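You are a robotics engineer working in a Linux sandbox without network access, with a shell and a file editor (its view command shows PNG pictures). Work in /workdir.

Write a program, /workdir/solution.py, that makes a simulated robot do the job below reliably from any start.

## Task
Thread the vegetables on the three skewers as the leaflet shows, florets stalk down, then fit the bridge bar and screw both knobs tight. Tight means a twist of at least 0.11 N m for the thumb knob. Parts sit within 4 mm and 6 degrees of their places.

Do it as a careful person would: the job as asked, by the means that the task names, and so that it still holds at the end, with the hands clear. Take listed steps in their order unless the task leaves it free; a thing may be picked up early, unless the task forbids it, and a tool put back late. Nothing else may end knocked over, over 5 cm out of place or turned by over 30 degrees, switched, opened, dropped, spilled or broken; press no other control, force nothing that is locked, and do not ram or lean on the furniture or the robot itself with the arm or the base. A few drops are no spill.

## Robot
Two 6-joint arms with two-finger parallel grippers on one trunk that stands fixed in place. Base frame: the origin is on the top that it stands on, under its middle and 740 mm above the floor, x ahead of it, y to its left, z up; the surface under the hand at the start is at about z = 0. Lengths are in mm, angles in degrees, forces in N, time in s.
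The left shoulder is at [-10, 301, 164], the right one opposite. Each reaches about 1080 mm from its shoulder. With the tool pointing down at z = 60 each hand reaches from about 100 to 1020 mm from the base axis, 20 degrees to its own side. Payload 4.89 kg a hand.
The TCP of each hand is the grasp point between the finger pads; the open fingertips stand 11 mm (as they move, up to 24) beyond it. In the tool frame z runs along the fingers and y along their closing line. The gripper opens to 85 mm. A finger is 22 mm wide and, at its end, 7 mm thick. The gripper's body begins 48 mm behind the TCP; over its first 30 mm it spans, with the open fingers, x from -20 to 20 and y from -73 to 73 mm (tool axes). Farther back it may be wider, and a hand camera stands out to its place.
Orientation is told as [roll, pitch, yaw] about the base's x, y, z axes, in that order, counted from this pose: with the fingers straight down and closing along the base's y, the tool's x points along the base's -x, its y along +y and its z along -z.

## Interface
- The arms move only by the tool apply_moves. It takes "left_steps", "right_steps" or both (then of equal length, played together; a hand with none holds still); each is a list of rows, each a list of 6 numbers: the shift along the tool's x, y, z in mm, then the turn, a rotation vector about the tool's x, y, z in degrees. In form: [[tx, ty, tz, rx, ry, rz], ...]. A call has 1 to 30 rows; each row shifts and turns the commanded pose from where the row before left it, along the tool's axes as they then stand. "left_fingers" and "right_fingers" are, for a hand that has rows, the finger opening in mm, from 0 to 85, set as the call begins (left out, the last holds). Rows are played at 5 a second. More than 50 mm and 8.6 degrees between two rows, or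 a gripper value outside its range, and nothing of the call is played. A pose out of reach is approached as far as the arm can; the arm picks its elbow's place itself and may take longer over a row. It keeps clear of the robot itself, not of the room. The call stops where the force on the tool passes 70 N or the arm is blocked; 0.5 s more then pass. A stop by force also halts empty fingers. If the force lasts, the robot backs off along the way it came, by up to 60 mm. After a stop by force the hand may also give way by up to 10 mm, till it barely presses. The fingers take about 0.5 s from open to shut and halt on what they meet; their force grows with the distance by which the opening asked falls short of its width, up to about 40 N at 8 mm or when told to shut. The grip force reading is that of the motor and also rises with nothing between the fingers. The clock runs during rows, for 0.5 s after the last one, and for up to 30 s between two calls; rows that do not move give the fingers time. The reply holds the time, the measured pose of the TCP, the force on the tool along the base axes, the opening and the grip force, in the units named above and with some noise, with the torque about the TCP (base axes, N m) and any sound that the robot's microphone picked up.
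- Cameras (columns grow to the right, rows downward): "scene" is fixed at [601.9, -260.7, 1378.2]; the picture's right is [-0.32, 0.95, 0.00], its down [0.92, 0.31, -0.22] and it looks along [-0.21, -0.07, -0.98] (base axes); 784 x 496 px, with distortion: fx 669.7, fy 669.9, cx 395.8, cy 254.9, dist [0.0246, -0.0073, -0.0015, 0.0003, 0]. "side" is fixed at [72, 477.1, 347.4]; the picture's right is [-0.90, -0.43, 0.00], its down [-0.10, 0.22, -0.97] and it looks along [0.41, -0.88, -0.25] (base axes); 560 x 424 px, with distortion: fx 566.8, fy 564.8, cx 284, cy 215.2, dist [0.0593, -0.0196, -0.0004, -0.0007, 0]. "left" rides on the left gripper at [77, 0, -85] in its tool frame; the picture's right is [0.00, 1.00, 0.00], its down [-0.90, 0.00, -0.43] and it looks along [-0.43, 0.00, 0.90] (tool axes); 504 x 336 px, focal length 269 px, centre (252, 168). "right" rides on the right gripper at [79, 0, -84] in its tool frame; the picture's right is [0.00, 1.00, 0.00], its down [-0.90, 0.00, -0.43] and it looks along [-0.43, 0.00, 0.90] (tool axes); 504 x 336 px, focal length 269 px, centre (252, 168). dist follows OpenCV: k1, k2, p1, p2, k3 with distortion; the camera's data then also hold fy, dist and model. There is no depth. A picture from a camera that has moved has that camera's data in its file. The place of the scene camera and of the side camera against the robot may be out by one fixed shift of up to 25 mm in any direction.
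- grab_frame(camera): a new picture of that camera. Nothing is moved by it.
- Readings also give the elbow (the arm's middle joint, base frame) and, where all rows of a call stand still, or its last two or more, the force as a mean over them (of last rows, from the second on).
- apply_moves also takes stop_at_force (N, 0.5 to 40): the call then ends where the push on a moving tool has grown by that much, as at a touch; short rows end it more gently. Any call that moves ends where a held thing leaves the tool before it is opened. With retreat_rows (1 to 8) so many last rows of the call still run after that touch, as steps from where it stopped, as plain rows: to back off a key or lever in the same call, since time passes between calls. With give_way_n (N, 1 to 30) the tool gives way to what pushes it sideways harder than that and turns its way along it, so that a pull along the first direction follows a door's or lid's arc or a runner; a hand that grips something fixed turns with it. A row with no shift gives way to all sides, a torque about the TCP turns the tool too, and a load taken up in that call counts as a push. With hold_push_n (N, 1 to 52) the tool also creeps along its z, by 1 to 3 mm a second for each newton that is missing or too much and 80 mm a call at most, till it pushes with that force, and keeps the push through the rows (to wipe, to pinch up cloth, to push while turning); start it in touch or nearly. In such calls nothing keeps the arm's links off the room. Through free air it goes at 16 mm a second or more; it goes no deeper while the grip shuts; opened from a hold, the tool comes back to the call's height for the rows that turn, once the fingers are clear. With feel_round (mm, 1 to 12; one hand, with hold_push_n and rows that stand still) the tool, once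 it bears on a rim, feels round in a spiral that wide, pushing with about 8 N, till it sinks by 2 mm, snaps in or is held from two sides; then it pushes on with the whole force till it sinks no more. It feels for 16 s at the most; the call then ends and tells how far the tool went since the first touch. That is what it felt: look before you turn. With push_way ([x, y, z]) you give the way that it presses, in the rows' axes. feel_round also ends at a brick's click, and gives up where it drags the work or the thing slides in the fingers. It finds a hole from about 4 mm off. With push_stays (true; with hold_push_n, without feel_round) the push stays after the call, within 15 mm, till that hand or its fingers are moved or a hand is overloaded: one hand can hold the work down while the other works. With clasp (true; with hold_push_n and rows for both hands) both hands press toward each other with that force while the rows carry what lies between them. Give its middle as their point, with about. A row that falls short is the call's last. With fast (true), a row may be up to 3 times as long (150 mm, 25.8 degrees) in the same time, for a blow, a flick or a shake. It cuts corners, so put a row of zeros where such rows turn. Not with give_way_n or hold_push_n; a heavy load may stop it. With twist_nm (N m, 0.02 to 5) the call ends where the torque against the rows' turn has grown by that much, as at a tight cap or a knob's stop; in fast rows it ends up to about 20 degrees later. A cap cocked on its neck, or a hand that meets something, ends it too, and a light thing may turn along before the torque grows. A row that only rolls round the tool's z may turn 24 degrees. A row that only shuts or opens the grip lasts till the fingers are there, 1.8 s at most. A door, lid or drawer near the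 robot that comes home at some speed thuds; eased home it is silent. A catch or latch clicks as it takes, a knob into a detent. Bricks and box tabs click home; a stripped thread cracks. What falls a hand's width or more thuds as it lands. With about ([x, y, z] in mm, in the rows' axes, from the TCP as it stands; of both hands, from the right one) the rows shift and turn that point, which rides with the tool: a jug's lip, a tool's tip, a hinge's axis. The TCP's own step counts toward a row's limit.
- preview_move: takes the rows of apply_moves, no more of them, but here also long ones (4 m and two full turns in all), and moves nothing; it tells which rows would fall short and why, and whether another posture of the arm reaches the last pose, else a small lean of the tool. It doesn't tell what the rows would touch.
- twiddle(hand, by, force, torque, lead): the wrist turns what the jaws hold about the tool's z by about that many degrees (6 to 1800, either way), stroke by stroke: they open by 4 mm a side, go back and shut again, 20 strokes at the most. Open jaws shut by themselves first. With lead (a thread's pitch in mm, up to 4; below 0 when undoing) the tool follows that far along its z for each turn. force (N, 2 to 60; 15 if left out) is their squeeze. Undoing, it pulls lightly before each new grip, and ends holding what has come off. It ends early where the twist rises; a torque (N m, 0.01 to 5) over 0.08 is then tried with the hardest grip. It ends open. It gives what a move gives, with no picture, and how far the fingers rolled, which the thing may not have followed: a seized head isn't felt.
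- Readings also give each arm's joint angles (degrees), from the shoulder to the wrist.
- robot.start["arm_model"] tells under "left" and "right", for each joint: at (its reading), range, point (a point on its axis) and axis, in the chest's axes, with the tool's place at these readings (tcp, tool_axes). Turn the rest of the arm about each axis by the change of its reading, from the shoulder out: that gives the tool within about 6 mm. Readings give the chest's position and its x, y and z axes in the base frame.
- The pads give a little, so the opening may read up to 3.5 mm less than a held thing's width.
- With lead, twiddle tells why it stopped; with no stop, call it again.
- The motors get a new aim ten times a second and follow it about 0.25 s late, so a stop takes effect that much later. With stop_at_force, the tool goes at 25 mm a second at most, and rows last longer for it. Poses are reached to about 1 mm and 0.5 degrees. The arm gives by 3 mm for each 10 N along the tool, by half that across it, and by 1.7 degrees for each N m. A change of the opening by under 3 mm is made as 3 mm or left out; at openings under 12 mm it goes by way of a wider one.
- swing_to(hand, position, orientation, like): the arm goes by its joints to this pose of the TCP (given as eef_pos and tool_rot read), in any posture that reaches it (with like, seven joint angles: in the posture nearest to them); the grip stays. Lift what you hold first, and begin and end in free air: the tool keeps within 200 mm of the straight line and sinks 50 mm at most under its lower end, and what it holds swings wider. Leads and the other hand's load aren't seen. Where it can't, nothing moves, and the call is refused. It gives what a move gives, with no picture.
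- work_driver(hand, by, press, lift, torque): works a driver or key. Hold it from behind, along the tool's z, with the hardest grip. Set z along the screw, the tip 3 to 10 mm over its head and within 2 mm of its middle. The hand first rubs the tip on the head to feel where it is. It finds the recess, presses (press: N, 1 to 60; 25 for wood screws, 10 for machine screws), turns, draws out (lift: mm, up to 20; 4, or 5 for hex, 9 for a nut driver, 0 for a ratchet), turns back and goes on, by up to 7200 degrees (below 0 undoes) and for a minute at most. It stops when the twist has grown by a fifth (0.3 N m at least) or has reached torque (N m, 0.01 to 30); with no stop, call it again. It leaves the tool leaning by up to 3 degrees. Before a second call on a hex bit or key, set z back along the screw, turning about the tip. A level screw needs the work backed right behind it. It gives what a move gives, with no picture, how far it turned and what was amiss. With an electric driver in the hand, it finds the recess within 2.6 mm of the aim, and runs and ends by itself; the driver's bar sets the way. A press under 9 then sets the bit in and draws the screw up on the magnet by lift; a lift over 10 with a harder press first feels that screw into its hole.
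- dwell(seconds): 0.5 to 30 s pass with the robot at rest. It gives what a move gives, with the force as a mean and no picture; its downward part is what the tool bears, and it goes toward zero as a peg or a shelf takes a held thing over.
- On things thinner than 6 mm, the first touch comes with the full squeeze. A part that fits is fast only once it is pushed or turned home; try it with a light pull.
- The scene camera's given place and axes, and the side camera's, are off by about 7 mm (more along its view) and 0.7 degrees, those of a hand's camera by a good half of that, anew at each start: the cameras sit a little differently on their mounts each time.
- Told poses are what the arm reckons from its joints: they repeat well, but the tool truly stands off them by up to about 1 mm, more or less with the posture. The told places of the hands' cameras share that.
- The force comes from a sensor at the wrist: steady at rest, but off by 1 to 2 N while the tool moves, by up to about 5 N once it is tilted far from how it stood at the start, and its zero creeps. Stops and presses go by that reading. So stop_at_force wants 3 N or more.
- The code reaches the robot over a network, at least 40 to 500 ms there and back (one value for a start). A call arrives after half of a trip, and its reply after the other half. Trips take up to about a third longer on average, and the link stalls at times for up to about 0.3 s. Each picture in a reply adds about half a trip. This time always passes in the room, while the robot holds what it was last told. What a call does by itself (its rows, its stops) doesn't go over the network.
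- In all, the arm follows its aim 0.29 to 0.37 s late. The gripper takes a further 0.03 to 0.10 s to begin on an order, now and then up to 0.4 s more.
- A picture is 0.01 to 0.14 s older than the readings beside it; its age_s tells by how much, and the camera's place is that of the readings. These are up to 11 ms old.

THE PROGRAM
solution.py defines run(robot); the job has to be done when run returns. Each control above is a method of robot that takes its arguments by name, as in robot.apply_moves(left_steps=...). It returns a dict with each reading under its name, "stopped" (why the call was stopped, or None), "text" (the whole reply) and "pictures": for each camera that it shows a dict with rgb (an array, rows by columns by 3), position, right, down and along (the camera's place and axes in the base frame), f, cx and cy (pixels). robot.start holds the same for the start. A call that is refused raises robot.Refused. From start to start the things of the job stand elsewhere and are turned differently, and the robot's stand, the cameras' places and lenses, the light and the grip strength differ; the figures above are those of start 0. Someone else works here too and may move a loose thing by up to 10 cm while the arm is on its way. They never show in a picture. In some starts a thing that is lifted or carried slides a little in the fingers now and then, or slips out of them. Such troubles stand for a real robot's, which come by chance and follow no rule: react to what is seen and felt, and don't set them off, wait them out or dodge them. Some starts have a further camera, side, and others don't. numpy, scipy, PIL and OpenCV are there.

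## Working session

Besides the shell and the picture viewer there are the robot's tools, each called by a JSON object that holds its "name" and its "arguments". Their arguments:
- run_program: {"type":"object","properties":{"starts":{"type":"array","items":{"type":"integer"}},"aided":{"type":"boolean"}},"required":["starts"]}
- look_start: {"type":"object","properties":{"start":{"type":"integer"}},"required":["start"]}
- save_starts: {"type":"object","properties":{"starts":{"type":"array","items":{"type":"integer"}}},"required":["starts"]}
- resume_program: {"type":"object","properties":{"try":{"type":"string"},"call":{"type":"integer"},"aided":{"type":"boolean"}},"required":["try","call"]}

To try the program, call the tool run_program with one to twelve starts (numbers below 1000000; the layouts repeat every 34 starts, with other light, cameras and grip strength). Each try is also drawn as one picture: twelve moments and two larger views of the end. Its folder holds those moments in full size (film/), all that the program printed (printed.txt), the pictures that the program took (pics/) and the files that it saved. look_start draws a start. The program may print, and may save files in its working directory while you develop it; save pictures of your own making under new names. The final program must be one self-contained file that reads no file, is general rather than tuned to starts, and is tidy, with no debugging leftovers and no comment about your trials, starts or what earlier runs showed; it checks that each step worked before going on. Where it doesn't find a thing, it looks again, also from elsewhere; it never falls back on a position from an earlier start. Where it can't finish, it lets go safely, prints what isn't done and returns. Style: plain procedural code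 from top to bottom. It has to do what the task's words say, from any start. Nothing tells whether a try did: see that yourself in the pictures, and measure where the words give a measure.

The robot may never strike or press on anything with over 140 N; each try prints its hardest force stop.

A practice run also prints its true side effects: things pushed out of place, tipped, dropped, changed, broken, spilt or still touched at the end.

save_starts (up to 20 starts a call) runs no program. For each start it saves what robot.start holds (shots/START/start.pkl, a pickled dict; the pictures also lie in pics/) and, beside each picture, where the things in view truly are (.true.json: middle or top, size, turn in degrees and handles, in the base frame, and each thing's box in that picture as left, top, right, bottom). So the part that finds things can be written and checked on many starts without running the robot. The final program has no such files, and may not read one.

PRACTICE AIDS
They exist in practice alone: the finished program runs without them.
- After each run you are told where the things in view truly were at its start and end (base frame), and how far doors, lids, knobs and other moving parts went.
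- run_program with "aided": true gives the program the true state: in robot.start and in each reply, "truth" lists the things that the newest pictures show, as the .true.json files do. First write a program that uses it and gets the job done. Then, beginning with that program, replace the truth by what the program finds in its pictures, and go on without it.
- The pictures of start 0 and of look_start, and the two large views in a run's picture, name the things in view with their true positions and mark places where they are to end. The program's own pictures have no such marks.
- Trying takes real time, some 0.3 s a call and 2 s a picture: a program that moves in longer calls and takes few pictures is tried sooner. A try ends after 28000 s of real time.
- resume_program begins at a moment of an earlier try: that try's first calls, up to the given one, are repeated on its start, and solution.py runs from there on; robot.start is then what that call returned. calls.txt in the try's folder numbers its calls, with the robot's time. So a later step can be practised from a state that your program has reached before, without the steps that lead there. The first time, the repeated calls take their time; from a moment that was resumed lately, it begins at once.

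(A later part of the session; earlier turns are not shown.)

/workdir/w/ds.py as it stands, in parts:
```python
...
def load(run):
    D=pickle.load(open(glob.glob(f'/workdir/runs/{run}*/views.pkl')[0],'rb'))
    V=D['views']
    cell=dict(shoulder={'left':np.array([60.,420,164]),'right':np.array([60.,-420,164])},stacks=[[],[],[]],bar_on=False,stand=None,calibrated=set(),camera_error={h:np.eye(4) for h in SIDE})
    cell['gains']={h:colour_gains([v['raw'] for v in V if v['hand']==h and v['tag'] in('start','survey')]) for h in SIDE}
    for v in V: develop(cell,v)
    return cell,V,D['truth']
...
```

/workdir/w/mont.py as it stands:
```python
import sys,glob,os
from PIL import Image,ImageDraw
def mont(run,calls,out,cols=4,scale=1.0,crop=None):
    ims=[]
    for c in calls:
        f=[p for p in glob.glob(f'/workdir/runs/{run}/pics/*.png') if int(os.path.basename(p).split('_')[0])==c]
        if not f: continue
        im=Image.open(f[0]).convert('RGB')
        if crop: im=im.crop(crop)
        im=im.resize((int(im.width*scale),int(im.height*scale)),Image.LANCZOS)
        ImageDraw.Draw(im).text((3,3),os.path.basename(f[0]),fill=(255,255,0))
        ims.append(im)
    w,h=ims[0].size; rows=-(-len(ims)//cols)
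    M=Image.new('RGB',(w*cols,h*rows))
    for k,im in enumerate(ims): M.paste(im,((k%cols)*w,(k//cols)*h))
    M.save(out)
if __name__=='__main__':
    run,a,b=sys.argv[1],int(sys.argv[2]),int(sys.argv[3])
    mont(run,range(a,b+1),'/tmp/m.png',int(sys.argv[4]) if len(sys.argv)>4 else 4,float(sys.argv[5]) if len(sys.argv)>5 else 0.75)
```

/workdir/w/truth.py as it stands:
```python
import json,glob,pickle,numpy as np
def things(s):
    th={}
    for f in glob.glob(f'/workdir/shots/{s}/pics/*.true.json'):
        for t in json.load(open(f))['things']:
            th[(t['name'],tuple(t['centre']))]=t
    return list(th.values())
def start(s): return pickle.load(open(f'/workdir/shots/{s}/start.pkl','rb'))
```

View /tmp/m.png

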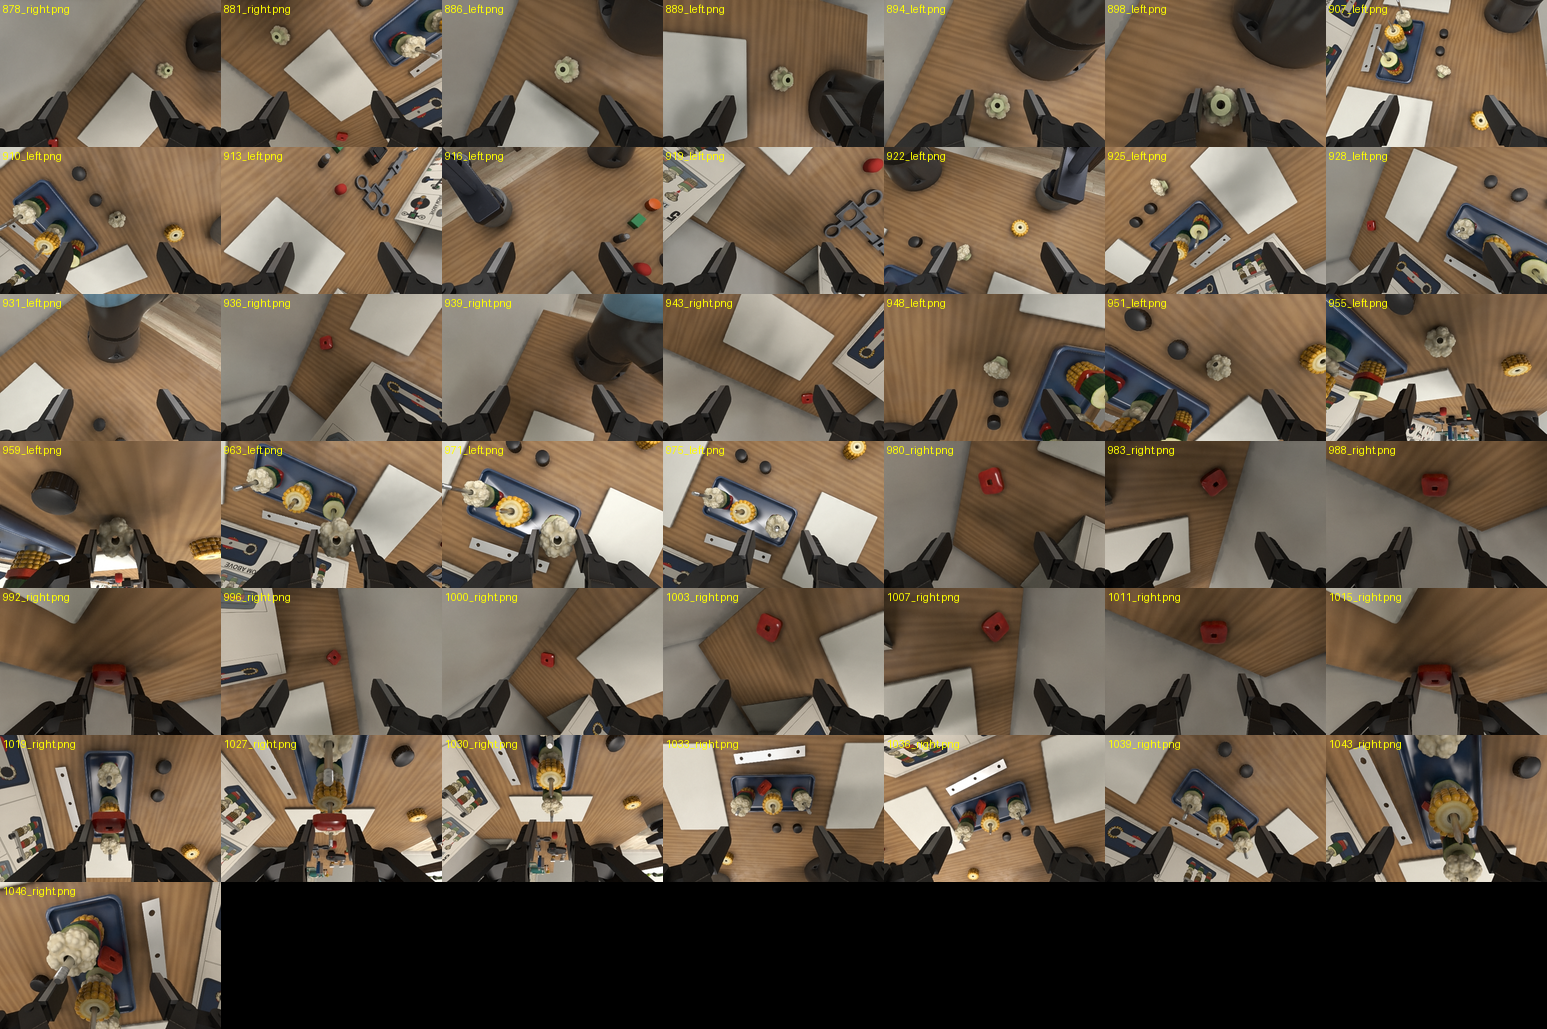

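```bash
cd /workdir; python3 w/mont.py 046_start234 640 878 8 0.385; cp /tmp/m.png /tmp/m2.png; python3 w/mont.py 046_start234 1039 1137 6 0.5; wc -l runs/04[4-7]*/calls.txt
```

```text
   702 runs/044_start123/calls.txt
   670 runs/044_start128/calls.txt
   601 runs/044_start129/calls.txt
   606 runs/044_start130/calls.txt
   625 runs/045_start104/calls.txt
   587 runs/045_start105/calls.txt
   728 runs/045_start107/calls.txt
   602 runs/045_start131/calls.txt
   647 runs/045_start133/calls.txt
   794 runs/045_start135/calls.txt
   645 runs/046_start205/calls.txt
   636 runs/046_start210/calls.txt
   734 runs/046_start211/calls.txt
   766 runs/046_start214/calls.txt
   885 runs/046_start217/calls.txt
   796 runs/046_start218/calls.txt
   671 runs/046_start224/calls.txt
   680 runs/046_start236/calls.txt
  4474 runs/047_start204/calls.txt
   680 runs/047_start216/calls.txt
   793 runs/047_start227/calls.txt
   904 runs/047_start234/calls.txt
 19226 total
```

View /tmp/m2.png

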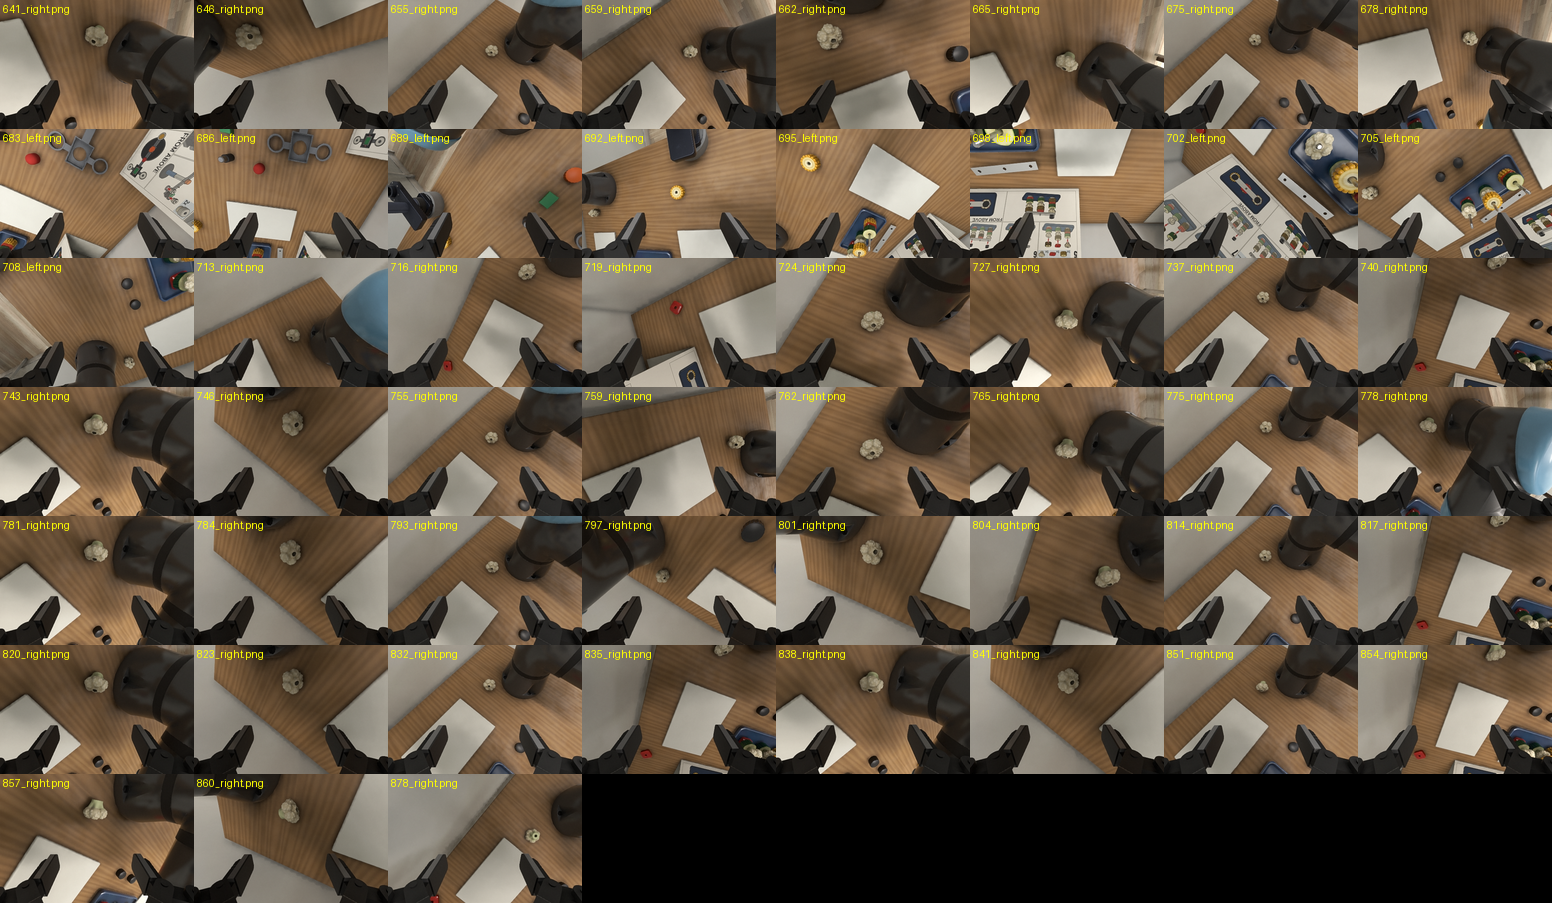

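View /tmp/m.png

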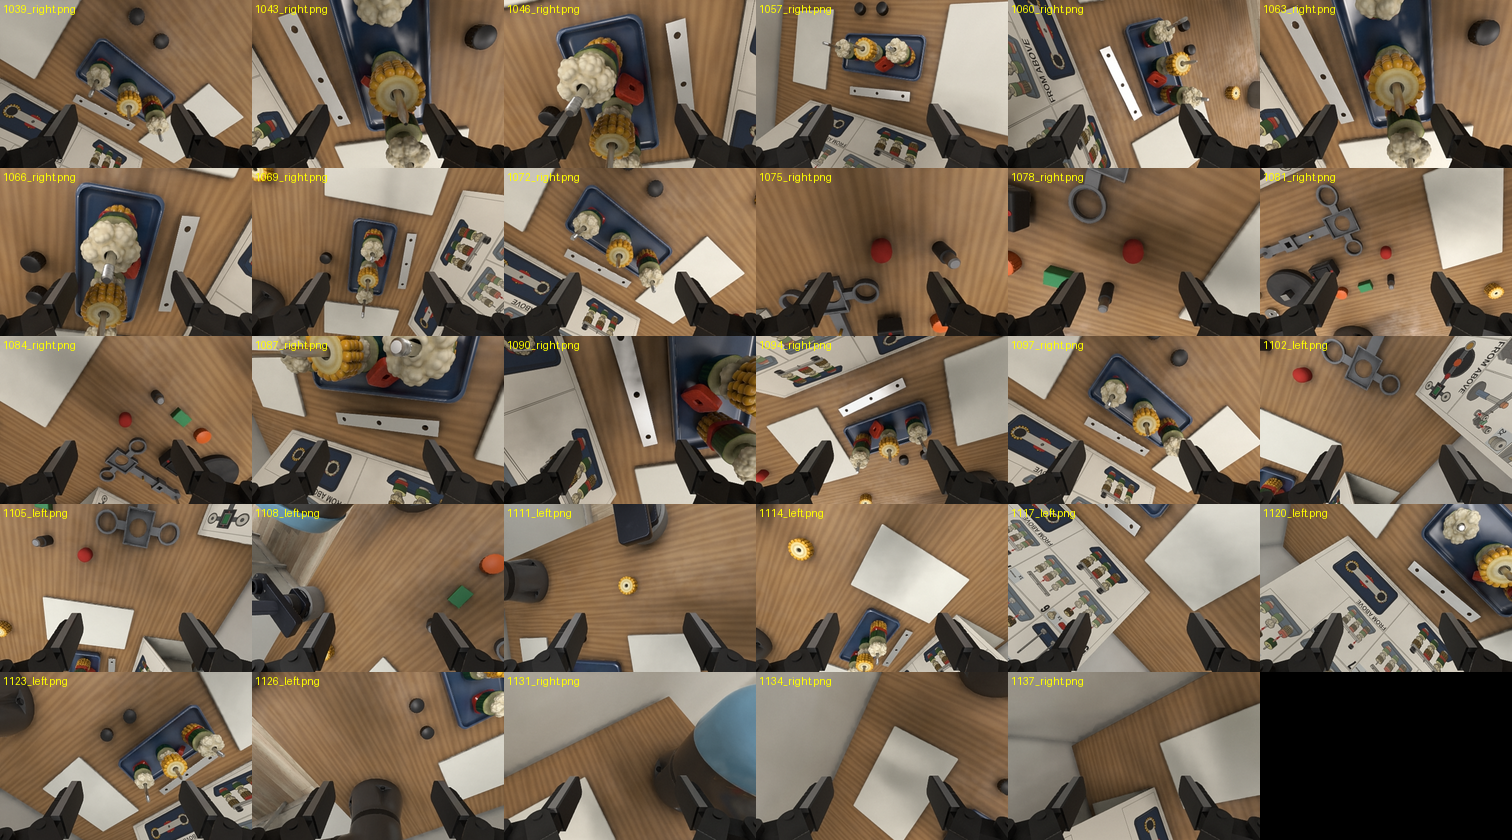

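```bash
cd /workdir; python3 - <<'E'
import sys; sys.path.insert(0,'w')
from mont import mont
mont('046_start234',[992,1015,1019,1027,1030,1090],'/tmp/m.png',3,2.0,(126,120,378,336))
E
cat > w/poses.py <<'E'
import json,numpy as np,glob,os,sys
np.set_printoptions(suppress=True)
run=sys.argv[1]
for n in range(int(sys.argv[2]),int(sys.argv[3])+1):
    f=glob.glob(f'/workdir/runs/{run}/pics/{n:03d}_*.json')
    if not f: continue
    j=json.load(open(f[0]))
    C=np.array([j['right'],j['down'],j['along']]).T
    M=np.array([[0,1,0],[-.9025,0,-.4307],[-.4307,0,.9025]]).T
    T=C@M.T
    p=np.array(j['position'])-T@np.array([78,0,-85])
    print(os.path.basename(f[0]),p.round(0),'z',T[:,2].round(2),'lean',np.degrees(np.arccos(min(1,-T[2,2]))).round(1),'x_z',T[2,0].round(2),'y',T[:,1].round(2))
E
python3 w/poses.py 046_start234 985 1031; python3 w/poses.py 046_start234 890 900; cat runs/046_start234/printed.txt
```

```text
988_right.json [ 545. -575.   97.] z [ 0.31 -0.39 -0.87] lean 29.9 x_z -0.5 y [0.78 0.63 0.  ]
992_right.json [ 544. -576.   28.] z [ 0.31 -0.4  -0.86] lean 30.3 x_z -0.5 y [ 0.79  0.62 -0.01]
996_right.json [ 532. -480.  211.] z [ 0.34 -0.42 -0.84] lean 32.9 x_z 0.38 y [-0.16 -0.91  0.39]
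1000_right.json [ 454. -548.  168.] z [ 0.28 -0.32 -0.9 ] lean 25.3 x_z -0.01 y [-0.58  0.69 -0.43]
1003_right.json [ 532. -521.   93.] z [ 0.36 -0.22 -0.91] lean 25.0 x_z 0.0 y [-0.78  0.45 -0.42]
1007_right.json [ 505. -537.   93.] z [-0.   -0.42 -0.91] lean 24.8 x_z -0.0 y [ 0.   -0.91  0.42]
1011_right.json [ 545. -576.   96.] z [ 0.29 -0.4  -0.87] lean 29.9 x_z -0.5 y [ 0.81  0.59 -0.  ]
1015_right.json [ 545. -577.   27.] z [ 0.3  -0.4  -0.86] lean 30.3 x_z -0.5 y [0.8  0.6  0.01]
1019_right.json [ 372. -252.  180.] z [ 0. -0. -1.] lean 0.0 x_z 0.0 y [-1.   -0.01 -0.  ]
1027_right.json [ 371. -232.  137.] z [-0.    0.5  -0.86] lean 30.2 x_z -0.5 y [-1.   -0.01 -0.  ]
1030_right.json [ 371. -232.  180.] z [-0.    0.5  -0.86] lean 30.2 x_z -0.5 y [-1. -0. -0.]
894_left.json [ 204. -477.   96.] z [-0.64 -0.19 -0.74] lean 41.9 x_z 0.67 y [-0.27  0.96 -0.01]
898_left.json [ 205. -477.   25.] z [-0.64 -0.18 -0.74] lean 42.0 x_z 0.67 y [-0.27  0.96 -0.01]
```

View /tmp/m.png

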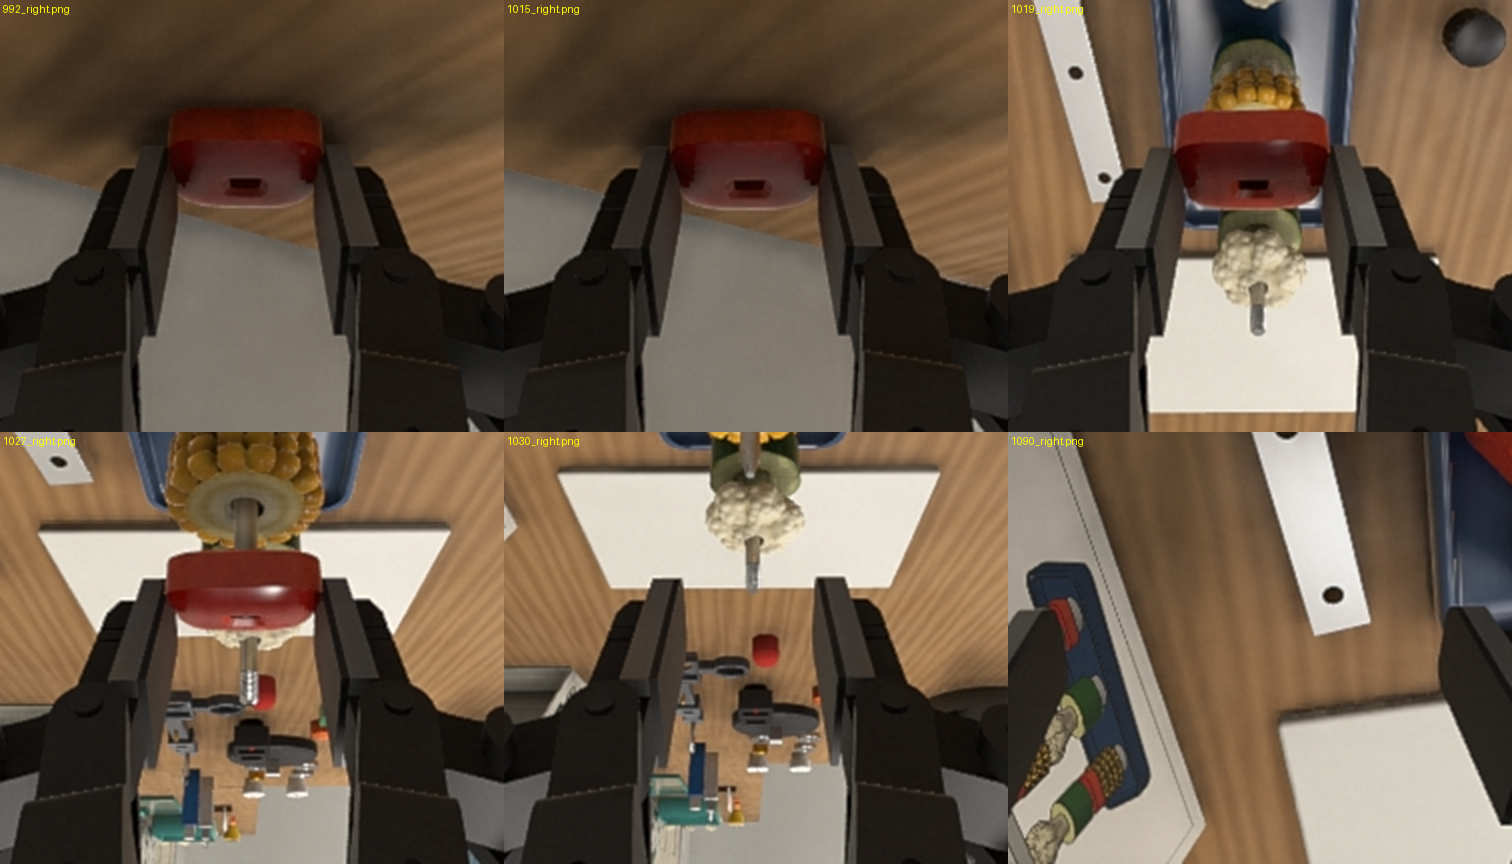

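```bash
cd /workdir; cat w/x_hard.py; echo ----; cat w/t_pick.py; echo ----; cat w/t_plan2.py; echo; python3 -c "
import json;d=json.load(open('w/picks_217.json'));print(d[:3])"; ls shots | wc -l; ls shots | tr '\n' ' '; ls runs/*/views.pkl | tr '\n' ' '
```

```text
def do_job(cell):
    if not survey(cell,0): return
    T=[t for t in LOG['truth'] if KIND.get(t['name'][:4]) in('corn','pepper','courgette','floret')]
    seen={}
    for v in LOG['views']:
        for t in v.get('all') or []:
            if KIND.get(t['name'][:4]) in('corn','pepper','courgette','floret'): seen[tuple(t['centre'])]=t
    for t in T: seen[tuple(t['centre'])]=t
    hard=[t for t in seen.values() if t['tilt']>5 or t['centre'][0]>530 and t['centre'][1]<cell['stand'][1,3]-150]
    print([(t['name'],t['centre'],t['tilt']) for t in hard])
    global next_part
    for i,t in enumerate(hard[:3]):
        kind=KIND[t['name'][:4]];target=np.array(t['centre'],float)
        others=[p for p in cell['parts'] if p['kind']==kind and np.linalg.norm(p['pose'][:2,3]-target[:2])>30]
        print('candidates',[(p['pose'][:2,3],round(p['score'],2)) for p in cell['parts'] if p['kind']==kind])
        def next_part(cell,kind,searches):
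            ps=[p for p in cell['parts'] if p['kind']==kind and len(p['hands failed'])<4 and all(distance(p['pose'],o['pose'])>25 for o in others)]
            if not ps: raise SystemExit('lost')
            return max(ps,key=lambda p:p['score'])
        try:
            if fit_part(cell,kind,i): cell['stacks'][i].append(kind)
        except SystemExit as e: print(e)
----
import glob,json,cv2,numpy as np,os
runs=[os.path.dirname(f) for f in sorted(glob.glob('runs/046_*/calls.txt'))];ends=[];rows=[]
for r in runs:
    F=sorted(glob.glob(r+'/pics/*_left.png')+glob.glob(r+'/pics/*_right.png'),key=lambda f:int(os.path.basename(f).split('_')[0]))
    D=[json.load(open(f[:-3]+'json')) for f in F]
    tcp=[]
    for d in D:
        a,dn=np.array(d['along']),np.array(d['down']);x=-.43*a-.9*dn;z=.9*a-.43*dn
        tcp.append(np.array(d['position'])-78*x+85*z)
    tcp=np.array(tcp);picks=[k for k in range(len(F)) if tcp[k,2]<52]
    print(r[9:],len(picks),'picks; twiddles',open(r+'/calls.txt').read().count('twiddle'))
    rows.append(np.hstack([cv2.resize(cv2.imread(F[k])[130:,149:355],(76,76),interpolation=cv2.INTER_AREA) for k in picks]+[np.zeros((76,76,3),'u1')]*(24-len(picks))))
    cv2.putText(rows[-1],r[14:],(1765,45),0,.7,(255,255,255),2)
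    json.dump(dict(F=F,picks=picks,tcp=tcp.tolist()),open('w/picks_%s.json'%r[14:],'w'))
cv2.imwrite('w/b.png',np.vstack(rows))
----
from ds import *
import time
from truth import things,start
LF={15:(535,-350),16:(519,-400),17:(529,-345),25:(539,-350),28:(542,-353),30:(540,-455),31:(529,-335),33:(533,-330),21:(513,-357),6:(513,-402),20:(518,-774)}
def mkcell(s):
    st=start(s);T=things(s)
    S=[t for t in T if t['name']=='roasting stand'][0]
    nom=min((-140,-240,-440,-540),key=lambda n:abs(n-S['centre'][1]))
    cell=dict(reading=st,shoulder={'left':np.array([60.,420,164]),'right':np.array([60.,-420,164])},far_wall=740,side_wall=nom-398,leaflets=[(LF.get(s,(532,))[0]-2,LF.get(s,(0,nom-210))[1]-3,LF.get(s,(0,nom-210))[1]+423),(570,nom+510,nom+960)],stacks=[[],[],[]],bar_on=False,
      stand=make_pose(S['centre'][:2]+[0],turn([0,0,S['yaw']%180-180])),parts=[],hand=None,hold=None,chart=dict(wood=np.ones(MAP.shape[:2]),white=np.zeros(MAP.shape[:2])))
    cell['shoulder']={h:np.add(st["arm_model"][h]["point"][0], st["chest position"]) for h in SIDE}
    cell["mount"] = {hand: np.linalg.inv(pose_of(cell, hand)) @ camera_pose(st["pictures"][hand]) for hand in SIDE}
    for t in T:
        k=KIND.get(t['name'][:4])
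        if k and k!='stand': cell['parts'].append(dict(kind=k,pose=make_pose(t['centre'],turn([0,0,t['yaw']])@turn([t['tilt'],0,0])),score=1,sure=False,**{'hands failed':[]}))
    return as_if_parked(as_if_parked(cell,'left'),'right'),T
if __name__=='__main__':
  for s in map(int,sys.argv[1:]):
    cell,T=mkcell(s);t0=time.process_time();out=[]
    for p in cell['parts']:
        k=p['kind'];idx=1 if k=='bar' else 0
        c={}
        if os.environ.get('HARD') and p['pose'][0,3]<520: continue
        for h in SIDE:
            pl=plan_grasps(cell,h,k,p['pose'],idx);c[h]=round(float(pl[0][0]),1) if pl else None
        if min(v if v is not None else 99 for v in c.values())>2: out.append((k,p['pose'][:2,3].astype(int).tolist(),int(round(tilt(p['pose']))),c['left'],c['right']))
    th={h:[len(plan_threading(cell,h,k,make_pose([0,0,fingertip(WIDTH[k])-GRIP_DEPTH[k]],TOOL_DOWN),i)) for k,i in(('pepper',0),('pepper',2),('bar',1),('knob',0),('knob',2))] for h in SIDE}
    print(s,cell['stand'][:2,3].astype(int),'%.1fs'%(time.process_time()-t0),out,flush=True)

34
0 1 10 11 12 13 14 15 16 17 18 19 2 20 21 22 23 24 25 26 27 28 29 3 30 31 32 33 4 5 6 7 8 9 runs/006_start20/views.pkl runs/006_start3/views.pkl runs/006_start6/views.pkl runs/007_start12/views.pkl runs/009_start6/views.pkl runs/010_start12/views.pkl runs/011_start12/views.pkl runs/012_start12/views.pkl runs/013_start12/views.pkl runs/014_start12/views.pkl runs/015_start10/views.pkl runs/015_start17/views.pkl runs/015_start30/views.pkl runs/016_start13/views.pkl runs/016_start30/views.pkl runs/017_start30/views.pkl runs/018_start30/views.pkl runs/019_start15/views.pkl runs/019_start2/views.pkl runs/019_start22/views.pkl runs/019_start24/views.pkl runs/019_start32/views.pkl runs/019_start7/views.pkl runs/020_start14/views.pkl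 runs/020_start3/views.pkl runs/020_start30/views.pkl runs/020_start5/views.pkl runs/021_start13/views.pkl runs/021_start2/views.pkl runs/022_start12/views.pkl runs/022_start2/views.pkl runs/027_start13/views.pkl runs/027_start2/views.pkl runs/030_start0/views.pkl runs/030_start1/views.pkl runs/030_start10/views.pkl runs/030_start23/views.pkl runs/037_start17/views.pkl runs/037_start20/views.pkl runs/037_start22/views.pkl runs/037_start4/views.pkl runs/042_start40/views.pkl runs/042_start47/views.pkl runs/042_start49/views.pkl runs/042_start58/views.pkl runs/042_start59/views.pkl runs/042_start64/views.pkl runs/043_start42/views.pkl runs/043_start43/views.pkl runs/043_start45/views.pkl runs/043_start50/views.pkl runs/043_start52/views.pkl runs/043_start53/views.pkl Traceback (most recent call last):
  File "<string>", line 2, in <module>
    import json;d=json.load(open('w/picks_217.json'));print(d[:3])
                                                            ~^^^^
KeyError: slice(None, 3, None)
```

```bash
cd /workdir; cat > w/t_lean.py <<'E'
import glob,re,collections
for f in sorted(glob.glob('/workdir/runs/0[2-9]*/log.txt')):
    L=open(f).read().split('\n');kind=None
    for i,l in enumerate(L):
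        m=re.search(r'=== (\w+) on (\d)',l)
        if m: kind=m.group(1)
        m=re.search(r'take (\w+) ok (\[.*?\]) askew (\S+) w (\S+) (\S+)N',l)
        if m and abs(float(m.group(3)))>6:
            out=[]
            for x in L[i+1:i+14]:
                if '===' in x or 'measure_part' in x: break
                for key in('slide_seen','enter','put_down','seen_on_skewer','STOP'):
                    if key in x: out.append(key[:5]+' '+x.split(key)[1].split()[0][:6])
            print(f.split('/')[3],kind,m.group(1)[0],m.group(2),m.group(3),m.group(5),'|',' '.join(out))
E
python3 w/t_lean.py | sort -k2,2 -s | cut -c1-170; cat w/ds.py | head -30
```

```text
031_start1 None l [ 3.5  0.  21.5] 29.8 20.2 | put_d '] STOP ['put_ put_d [236.4
030_start23 bar l [-2.   0.  24.8] -10.0 0.0 | 
037_start22 bar r [22.8  0.  19.7] 10.1 32.3 | slide 0.2 slide 0.2 enter True seen_ True
037_start4 bar l [ 1.4  0.  23.1] 10.4 24.4 | slide 2.3 slide 3.3 enter True seen_ True
030_start10 corn r [-1.9 -0.  16.1] -9.8 15.8 | slide 0.3 slide 0.3 enter True seen_ True
030_start23 corn l [ 0.9 -0.  15.4] 9.9 23.7 | slide 0.3 slide 0.3 enter True seen_ True
037_start20 corn r [ 3.3 -0.  14.3] 37.4 9.9 | slide 1.6 slide 2.2 enter True seen_ True
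042_start59 corn l [ 2.4 -0.  16.6] 20.1 10.5 | slide 7.1 put_d '] STOP ['put_ put_d [
043_start45 corn l [ 1.4 -0.  14.3] -9.9 10.5 | slide 0.4 slide 0.4 enter True seen_ True
043_start45 corn l [ 3.8  0.  16.8] 30.2 10.5 | slide 1.0 slide 0.4 enter True seen_ True
043_start52 corn r [-3.6 -0.  18.7] -30.0 17.2 | slide 0.6 slide 0.4 enter True seen_ True
021_start13 courgette r [ 2.9 -0.  18.9] 20.0 11.8 | slide 0.2 slide 0.3 enter True seen_ True
021_start13 courgette r [-0.9  0.  18.1] -21.1 12.2 | slide 0.4 slide 0.6 enter True seen_ True
030_start0 courgette l [ 1.6 -0.  17.2] 10.1 8.6 | slide 0.6 slide 0.7 enter True seen_ True
030_start0 courgette r [-2.3 -0.  18.8] -19.9 13.3 | slide 0.2 slide 0.2 enter True seen_ True
030_start10 courgette r [-2.4  0.  18.3] -19.9 14.0 | slide 0.5 slide 0.5 enter True seen_ True
037_start4 courgette l [ 0.9  0.  15.8] 18.0 11.3 | slide 0.3 slide 0.2 enter True seen_ True
037_start4 courgette l [ 2.6 -0.  19.1] 19.6 13.7 | slide 0.3 slide 0.2 enter True seen_ True
042_start40 courgette l [ 1.4  0.  15.5] -10.4 9.7 | slide 1.6 slide 1.7 enter True seen_ True
042_start47 courgette r [ 3.1  0.  18.5] 20.0 10.4 | slide 0.3 slide 0.2 enter True seen_ True
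042_start47 courgette r [-0.8 -0.  16.2] -10.3 11.9 | slide 0.3 slide 0.3 enter True seen_ True
042_start58 courgette l [ 2.7  0.  18.8] 20.0 14.7 | slide 0.3 slide 0.4 enter True seen_ True
043_start42 courgette l [-1.4 -0.  17.2] -9.8 12.1 | slide 0.4 slide 0.3 enter True seen_ True
021_start2 floret l [-3.7 -0.  14.9] -19.9 11.7 | slide 0.3 slide 0.2 enter True seen_ True
021_start2 floret l [-5.2  0.  15.4] 7.3 13.8 | slide 1.1 slide 1.0 enter True seen_ True
030_start1 floret l [-1.9 -0.  14.5] -10.2 9.8 | slide 0.8 slide 0.5 enter True seen_ True
030_start1 floret l [-4.6 -0.  15.1] -29.9 10.4 | slide 0.3 slide 0.4 enter True seen_ True
030_start10 floret r [-4.9  0.  15.1] -30.1 14.2 | slide 0.8 slide 0.6 enter True seen_ True
030_start23 floret l [-1.7  0.  15.4] -10.0 17.6 | slide 0.4 slide 0.2 enter True seen_ True
037_start17 floret l [-5.   0.  15.1] -29.9 13.4 | slide 0.5 slide 0.3 enter True seen_ True
037_start17 floret l [ 4.1 -0.  15.4] 20.3 18.7 | slide 0.5 slide 0.5 enter True seen_ True
037_start22 floret l [ 1.5  0.  16. ] 9.9 11.8 | slide 0.6 slide 0.6 enter True seen_ True
042_start49 floret r [-7.   0.  14.4] -54.9 11.5 | slide 0.6 slide 1.1 enter True seen_ True
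042_start58 floret l [ 1.4  0.  14.9] 9.8 15.0 | slide 0.7 slide 0.6 enter True seen_ True
042_start64 floret r [ 1.1  0.  14.7] 55.2 12.7 | slide 0.9 slide 0.6 enter True seen_ True
042_start64 floret r [-6.7  0.  24.9] -42.0 9.8 | slide 2.8 STOP ['peck enter False slide 3.5 enter False slide 2.4 enter False put_d '] STOP ['put_ put_d [
043_start42 floret l [-4.9 -0.  14. ] -30.4 11.7 | slide 0.4 slide 0.4 enter True seen_ True
043_start43 floret l [ 1.1 -0.  15.4] 9.9 0.1 | 
043_start43 floret l [ 3.7 -0.  15.1] -24.8 16.7 | slide 0.5 slide 0.5 enter True seen_ True
043_start43 floret l [-5. -0. 15.] -30.0 9.6 | slide 0.5 slide 0.5 enter True seen_ True
043_start45 floret l [-1.6  0.  14.8] -10.0 10.8 | slide 0.3 slide 0.4 enter True seen_ True
043_start45 floret l [-5.   0.  15.4] -30.3 9.8 | slide 0.7 slide 0.5 enter True seen_ True
043_start50 floret l [ 3.5  0.  15.4] 20.2 12.8 | slide 0.6 slide 3.7 enter True seen_ True
043_start50 floret l [ 6.9  0.  15.1] 42.1 10.7 | slide 0.8 slide 0.6 enter True seen_ True
043_start52 floret r [-1.6 -0.  15. ] -10.1 10.9 | slide 0.5 slide 0.4 enter True seen_ True
043_start52 floret r [-3.1 -0.  14.6] -20.0 12.9 | slide 0.6 slide 1.9 enter True seen_ True
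043_start53 floret l [-1.6  0.  15. ] -10.2 9.5 | slide 0.5 slide 0.4 enter True seen_ True
043_start53 floret l [ 3.1  0.  15.5] 20.2 13.4 | slide 0.3 slide 0.3 enter True seen_ True
043_start53 floret l [ 2.9 -0.  14.4] 65.0 13.1 | put_d '] STOP ['put_ put_d [328.
021_start13 knob r [-2.5 -0.  19.9] -20.1 33.5 | put_d '] STOP ['put_ put_d [
027_start13 knob r [-2.7  0.  19.5] -20.4 33.0 | put_d '] STOP ['put_ put_d [
030_start1 knob l [-0.9  0.  20.5] -10.1 21.1 | put_d '] STOP ['put_ put_d [237.2
037_start4 knob l [-1.4 -0.  19.7] -10.0 24.3 | put_d '] STOP ['put_ put_d [
042_start47 knob r [-2.5  0.  19.6] -19.8 22.3 | put_d [
042_start58 knob l [ 3.5 -0.  22.1] 30.1 42.4 | put_d '] STOP ['put_ put_d [
042_start59 knob r [-5.6 -0.  23.9] -42.3 38.2 | put_d '] STOP ['put_ put_d [433.9
043_start50 knob l [ 2.7  0.  20.1] 19.9 32.1 | put_d '] STOP ['put_ put_d [217.8
021_start13 pepper r [-2.   0.  20.2] -10.0 12.9 | slide 0.7 slide 0.7 enter True seen_ True
021_start2 pepper l [ 3.8 -0.  23.1] 30.1 9.8 | slide 0.3 slide 0.6 enter True seen_ True
030_start0 pepper r [-2.9 -0.  22.5] -30.1 10.1 | slide 0.6 slide 0.3 enter True seen_ True
030_start0 pepper r [-1.1 -0.  21.7] -10.1 9.5 | slide 0.8 slide 0.6 enter True seen_ True
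030_start1 pepper l [-1.5 -0.  21.5] -10.0 10.9 | slide 0.6 slide 0.7 enter True seen_ True
030_start10 pepper r [ 1.4 -0.  20.9] 10.2 10.7 | slide 0.5 slide 1.4 enter True seen_ True
037_start22 pepper l [ 2.6  0.  22.8] 20.2 15.0 | slide 0.4 slide 2.4 enter True seen_ True
037_start4 pepper l [-4.3 -0.  22.5] -30.0 11.4 | slide 0.8 slide 0.5 enter True seen_ True
037_start4 pepper l [ 1.9  0.  23.3] 20.1 13.4 | slide 1.1 slide 0.3 enter True seen_ True
040_start20 pepper r [-5.6  0.  24.8] -42.2 9.6 | slide 0.4 slide 1.1 enter True seen_ True
042_start47 pepper r [-1.2 -0.  20.3] -9.9 10.5 | slide 0.7 slide 0.6 enter True seen_ True
042_start49 pepper l [ 1.7  0.  21.3] 9.7 11.2 | slide 0.2 slide 0.3 enter True seen_ True
042_start58 pepper l [ 1.2 -0.  21.9] 10.1 11.6 | slide 0.6 slide 1.7 enter True seen_ True
042_start58 pepper l [ 2.6  0.  23.2] 20.4 12.0 | slide 0.4 slide 0.9 enter True seen_ True
042_start59 pepper l [ 1.2 -0.  21.1] 9.8 10.1 | slide 0.9 slide 0.9 enter True seen_ True
042_start59 pepper r [-4.1  0.  23.4] -30.2 13.3 | slide 0.4 slide 1.1 enter True seen_ True
042_start64 pepper r [ 5.1  0.  25.1] 41.9 10.1 | slide 1.4 slide 10.1 enter False put_d '] STOP ['put_ put_d [
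042_start64 pepper r [-3.2  0.  22.9] -29.7 10.3 | slide 0.5 slide 0.6 enter True seen_ True
043_start42 pepper l [ 1.6  0.  21.5] 10.0 9.4 | slide 0.4 slide 0.3 enter True seen_ True
043_start43 pepper l [ 1.3 -0.  20.2] 9.8 13.1 | slide 0.6 slide 0.5 enter True seen_ True
043_start52 pepper l [ 2.9  0.  23. ] 20.1 12.9 | slide 0.5 slide 0.4 enter True seen_ True
043_start52 pepper r [-2.3 -0.  23. ] -20.1 13.1 | slide 0.8 slide 2.2 enter True seen_ True
043_start52 pepper r [ 1.8 -0.  21.8] 9.8 13.1 | slide 0.5 slide 0.3 enter True seen_ True
import sys,pickle,glob,os
sys.path.insert(0,'/workdir/w')
from mont import mont
for f in sorted(glob.glob('/workdir/src/[a-y]_*.py')): exec(compile(open(f).read(),f,'exec'))
def load(run):
    D=pickle.load(open(glob.glob(f'/workdir/runs/{run}*/views.pkl')[0],'rb'))
    V=D['views']
    cell=dict(shoulder={'left':np.array([60.,420,164]),'right':np.array([60.,-420,164])},stacks=[[],[],[]],bar_on=False,stand=None,calibrated=set(),camera_error={h:np.eye(4) for h in SIDE})
    cell['gains']={h:colour_gains([v['raw'] for v in V if v['hand']==h and v['tag'] in('start','survey')]) for h in SIDE}
    for v in V: develop(cell,v)
    return cell,V,D['truth']
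def bgr(v): return np.clip(v['rgb'][...,::-1],0,255).astype('u1').copy()
def crop(v,c,r=45,k=2,im=None):
    u=project(v,np.array(c,float))
    return cv2.resize(cv2.getRectSubPix(bgr(v) if im is None else im,(2*r,2*r),(float(u[0]-.5),float(u[1]-.5))),None,fx=k,fy=k,interpolation=cv2.INTER_CUBIC)
def loadc(run):
    f=f'/workdir/w/cal_{run}.pkl'
    cell,V,T=load(run)
    if not os.path.exists(f):
        for h in SIDE:
            vs=[v for v in V if v['hand']==h]
            if len(vs)>3: calibrate(cell,h,vs)
        pickle.dump(cell['camera_error'],open(f,'wb'))
    cell['camera_error']=pickle.load(open(f,'rb'));cell['calibrated']=set(SIDE)
    for v in V: develop(cell,v)
    return cell,V,T
def ortho(v,pose,xr,yr,z=0,k=4):
    X,Y=np.meshgrid(np.arange(xr[0],xr[1],1/k)+.5/k,np.arange(yr[0],yr[1],1/k)+.5/k)
    P=carry(pose,np.stack([X,Y,0*X+z],-1).reshape(-1,3)).reshape(X.shape+(3,))
    u=project(v,P).astype('f4')-.5
```

```bash
cd /workdir; sed -i "s#runs/046_\*#runs/047_start2[123]*#" w/t_pick.py; python3 w/t_pick.py; python3 - <<'E'
import json
for s in (30,0):
    import glob
    f=sorted(glob.glob(f'/workdir/shots/{s}/pics/*scene.true.json'))
    T=json.load(open(f[0]))
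    T=T if isinstance(T,list) else T.get('things',T)
    print(s,[(t['name'][:6],t['centre'],t['tilt']) for t in T if t['name'][:4] in('core','pepp','roas','thum')])
E
python3 w/poses.py 046_start234 540 665 | cut -c1-90
```

```text
start216 18 picks; twiddles 7
start227 18 picks; twiddles 7
start234 18 picks; twiddles 7
30 [('roasti', [372.0, -226.0, 62.0], 0), ('pepper', [550.0, -582.0, 6.0], 0), ('cored ', [371.0, -365.0, 17.0], 56), ('cored ', [479.0, -347.0, 16.0], 0), ('pepper', [198.0, -273.0, 6.0], 0), ('pepper', [603.0, -509.0, 6.0], 0), ('cored ', [142.0, -500.0, 16.0], 0), ('thumb ', [259.0, -300.0, 9.0], 0), ('thumb ', [261.0, -237.0, 9.0], 0)]
0 [('roasti', [353.0, -418.0, 62.0], 0), ('pepper', [163.0, -565.0, 6.0], 0), ('cored ', [197.0, -740.0, 16.0], 0), ('cored ', [423.0, -723.0, 24.0], 0), ('pepper', [154.0, -639.0, 6.0], 0), ('pepper', [331.0, -638.0, 14.0], 0), ('cored ', [487.0, -698.0, 24.0], 0), ('thumb ', [160.0, -322.0, 9.0], 0), ('thumb ', [248.0, -325.0, 9.0], 0)]
541_right.json [ 278. -510.  174.] z [-0.54 -0.09 -0.84] lean 33.0 x_z 0.38 y [-0.71  0.59
544_right.json [ 249. -454.   77.] z [-0.35  0.13 -0.93] lean 21.8 x_z 0.37 y [0.34 0.94 0
547_right.json [ 192. -498.   89.] z [-0.42  0.07 -0.91] lean 25.1 x_z 0.0 y [-0.89  0.16 
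557_right.json [ 297. -363.  204.] z [-0.54 -0.46 -0.7 ] lean 45.3 x_z 0.71 y [-0.64  0.77
560_right.json [ 280. -497.  167.] z [-0.41  0.07 -0.91] lean 24.6 x_z -0.0 y [-0.9   0.16
563_right.json [ 206. -457.  103.] z [-0.42  0.07 -0.91] lean 25.1 x_z -0.0 y [-0.89  0.16
568_right.json [ 221. -514.  110.] z [-0.28 -0.5  -0.82] lean 35.0 x_z -0.57 y [ 0.87 -0.5
577_right.json [ 285. -414.  205.] z [-0.54 -0.46 -0.71] lean 45.1 x_z 0.71 y [-0.64  0.77
581_right.json [ 371. -512.  111.] z [-0.47 -0.26 -0.84] lean 32.5 x_z 0.37 y [-0.87  0.31
585_right.json [ 212. -473.   75.] z [-0.67 -0.24 -0.71] lean 45.0 x_z 0.71 y [-0.34  0.94
588_right.json [ 188. -510.   89.] z [-0.36  0.21 -0.91] lean 24.9 x_z 0.0 y [-0.78  0.46 
597_right.json [ 309. -379.  205.] z [-0.54 -0.46 -0.71] lean 45.1 x_z 0.71 y [-0.64  0.77
600_right.json [ 283. -543.  189.] z [ 0. -0. -1.] lean 0.7 x_z 0.0 y [-0.35  0.94 -0.  ]
603_right.json [ 211. -475.  103.] z [-0.36  0.21 -0.91] lean 24.9 x_z -0.0 y [-0.78  0.46
606_right.json [ 211. -507.  103.] z [-0.37 -0.21 -0.91] lean 25.0 x_z 0.0 y [ 0.78  0.46 
616_right.json [ 312. -385.  204.] z [-0.54 -0.46 -0.71] lean 45.0 x_z 0.71 y [-0.65  0.76
619_right.json [ 286. -550.  188.] z [-0.  0. -1.] lean 0.0 x_z 0.0 y [-0.34  0.94  0.  ]
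622_right.json [ 212. -479.  103.] z [-0.36  0.21 -0.91] lean 24.8 x_z 0.0 y [-0.78  0.46 
625_right.json [ 211. -511.  103.] z [-0.37 -0.21 -0.91] lean 25.0 x_z 0.0 y [ 0.78  0.45 
635_right.json [ 292. -360.  204.] z [-0.54 -0.46 -0.71] lean 45.1 x_z 0.71 y [-0.64  0.77
638_right.json [ 277. -493.  167.] z [-0.42  0.07 -0.9 ] lean 25.2 x_z 0.0 y [-0.89  0.16 
641_right.json [ 206. -457.  103.] z [-0.41  0.08 -0.91] lean 24.8 x_z -0.01 y [-0.89  0.1
646_right.json [ 221. -514.  110.] z [-0.28 -0.5  -0.82] lean 34.9 x_z -0.57 y [ 0.87 -0.5
655_right.json [ 286. -416.  204.] z [-0.54 -0.46 -0.71] lean 45.1 x_z 0.71 y [-0.65  0.76
659_right.json [ 278. -512.  174.] z [-0.54 -0.08 -0.84] lean 32.9 x_z 0.38 y [-0.7   0.59
662_right.json [ 249. -454.   77.] z [-0.35  0.13 -0.93] lean 22.1 x_z 0.38 y [0.34 0.94 0
665_right.json [ 192. -498.   89.] z [-0.41  0.07 -0.91] lean 24.6 x_z 0.0 y [-0.9   0.16 
```

View /workdir/w/b.png

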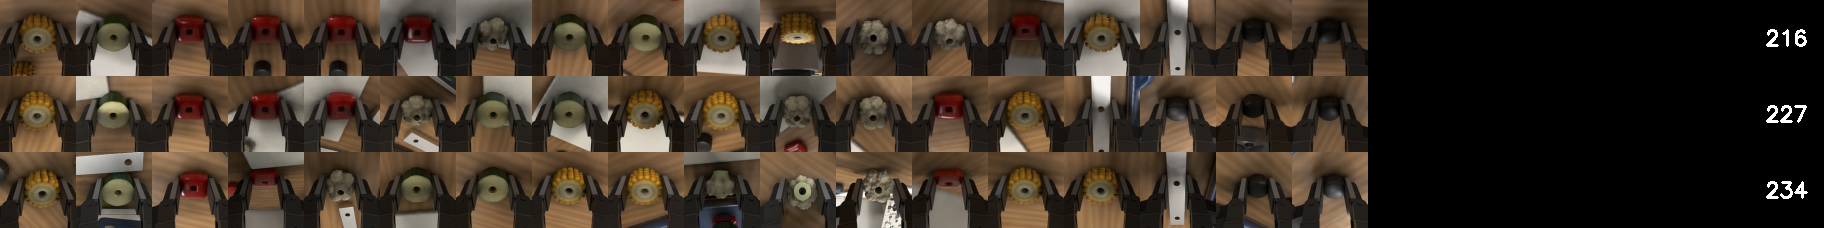

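{"name": "save_starts", "arguments": {"starts": [204]}}

```text
shots/204: start.pkl, pics/000_scene.true.json, pics/000_right.true.json, pics/000_left.true.json, pics/000_side.true.json
```

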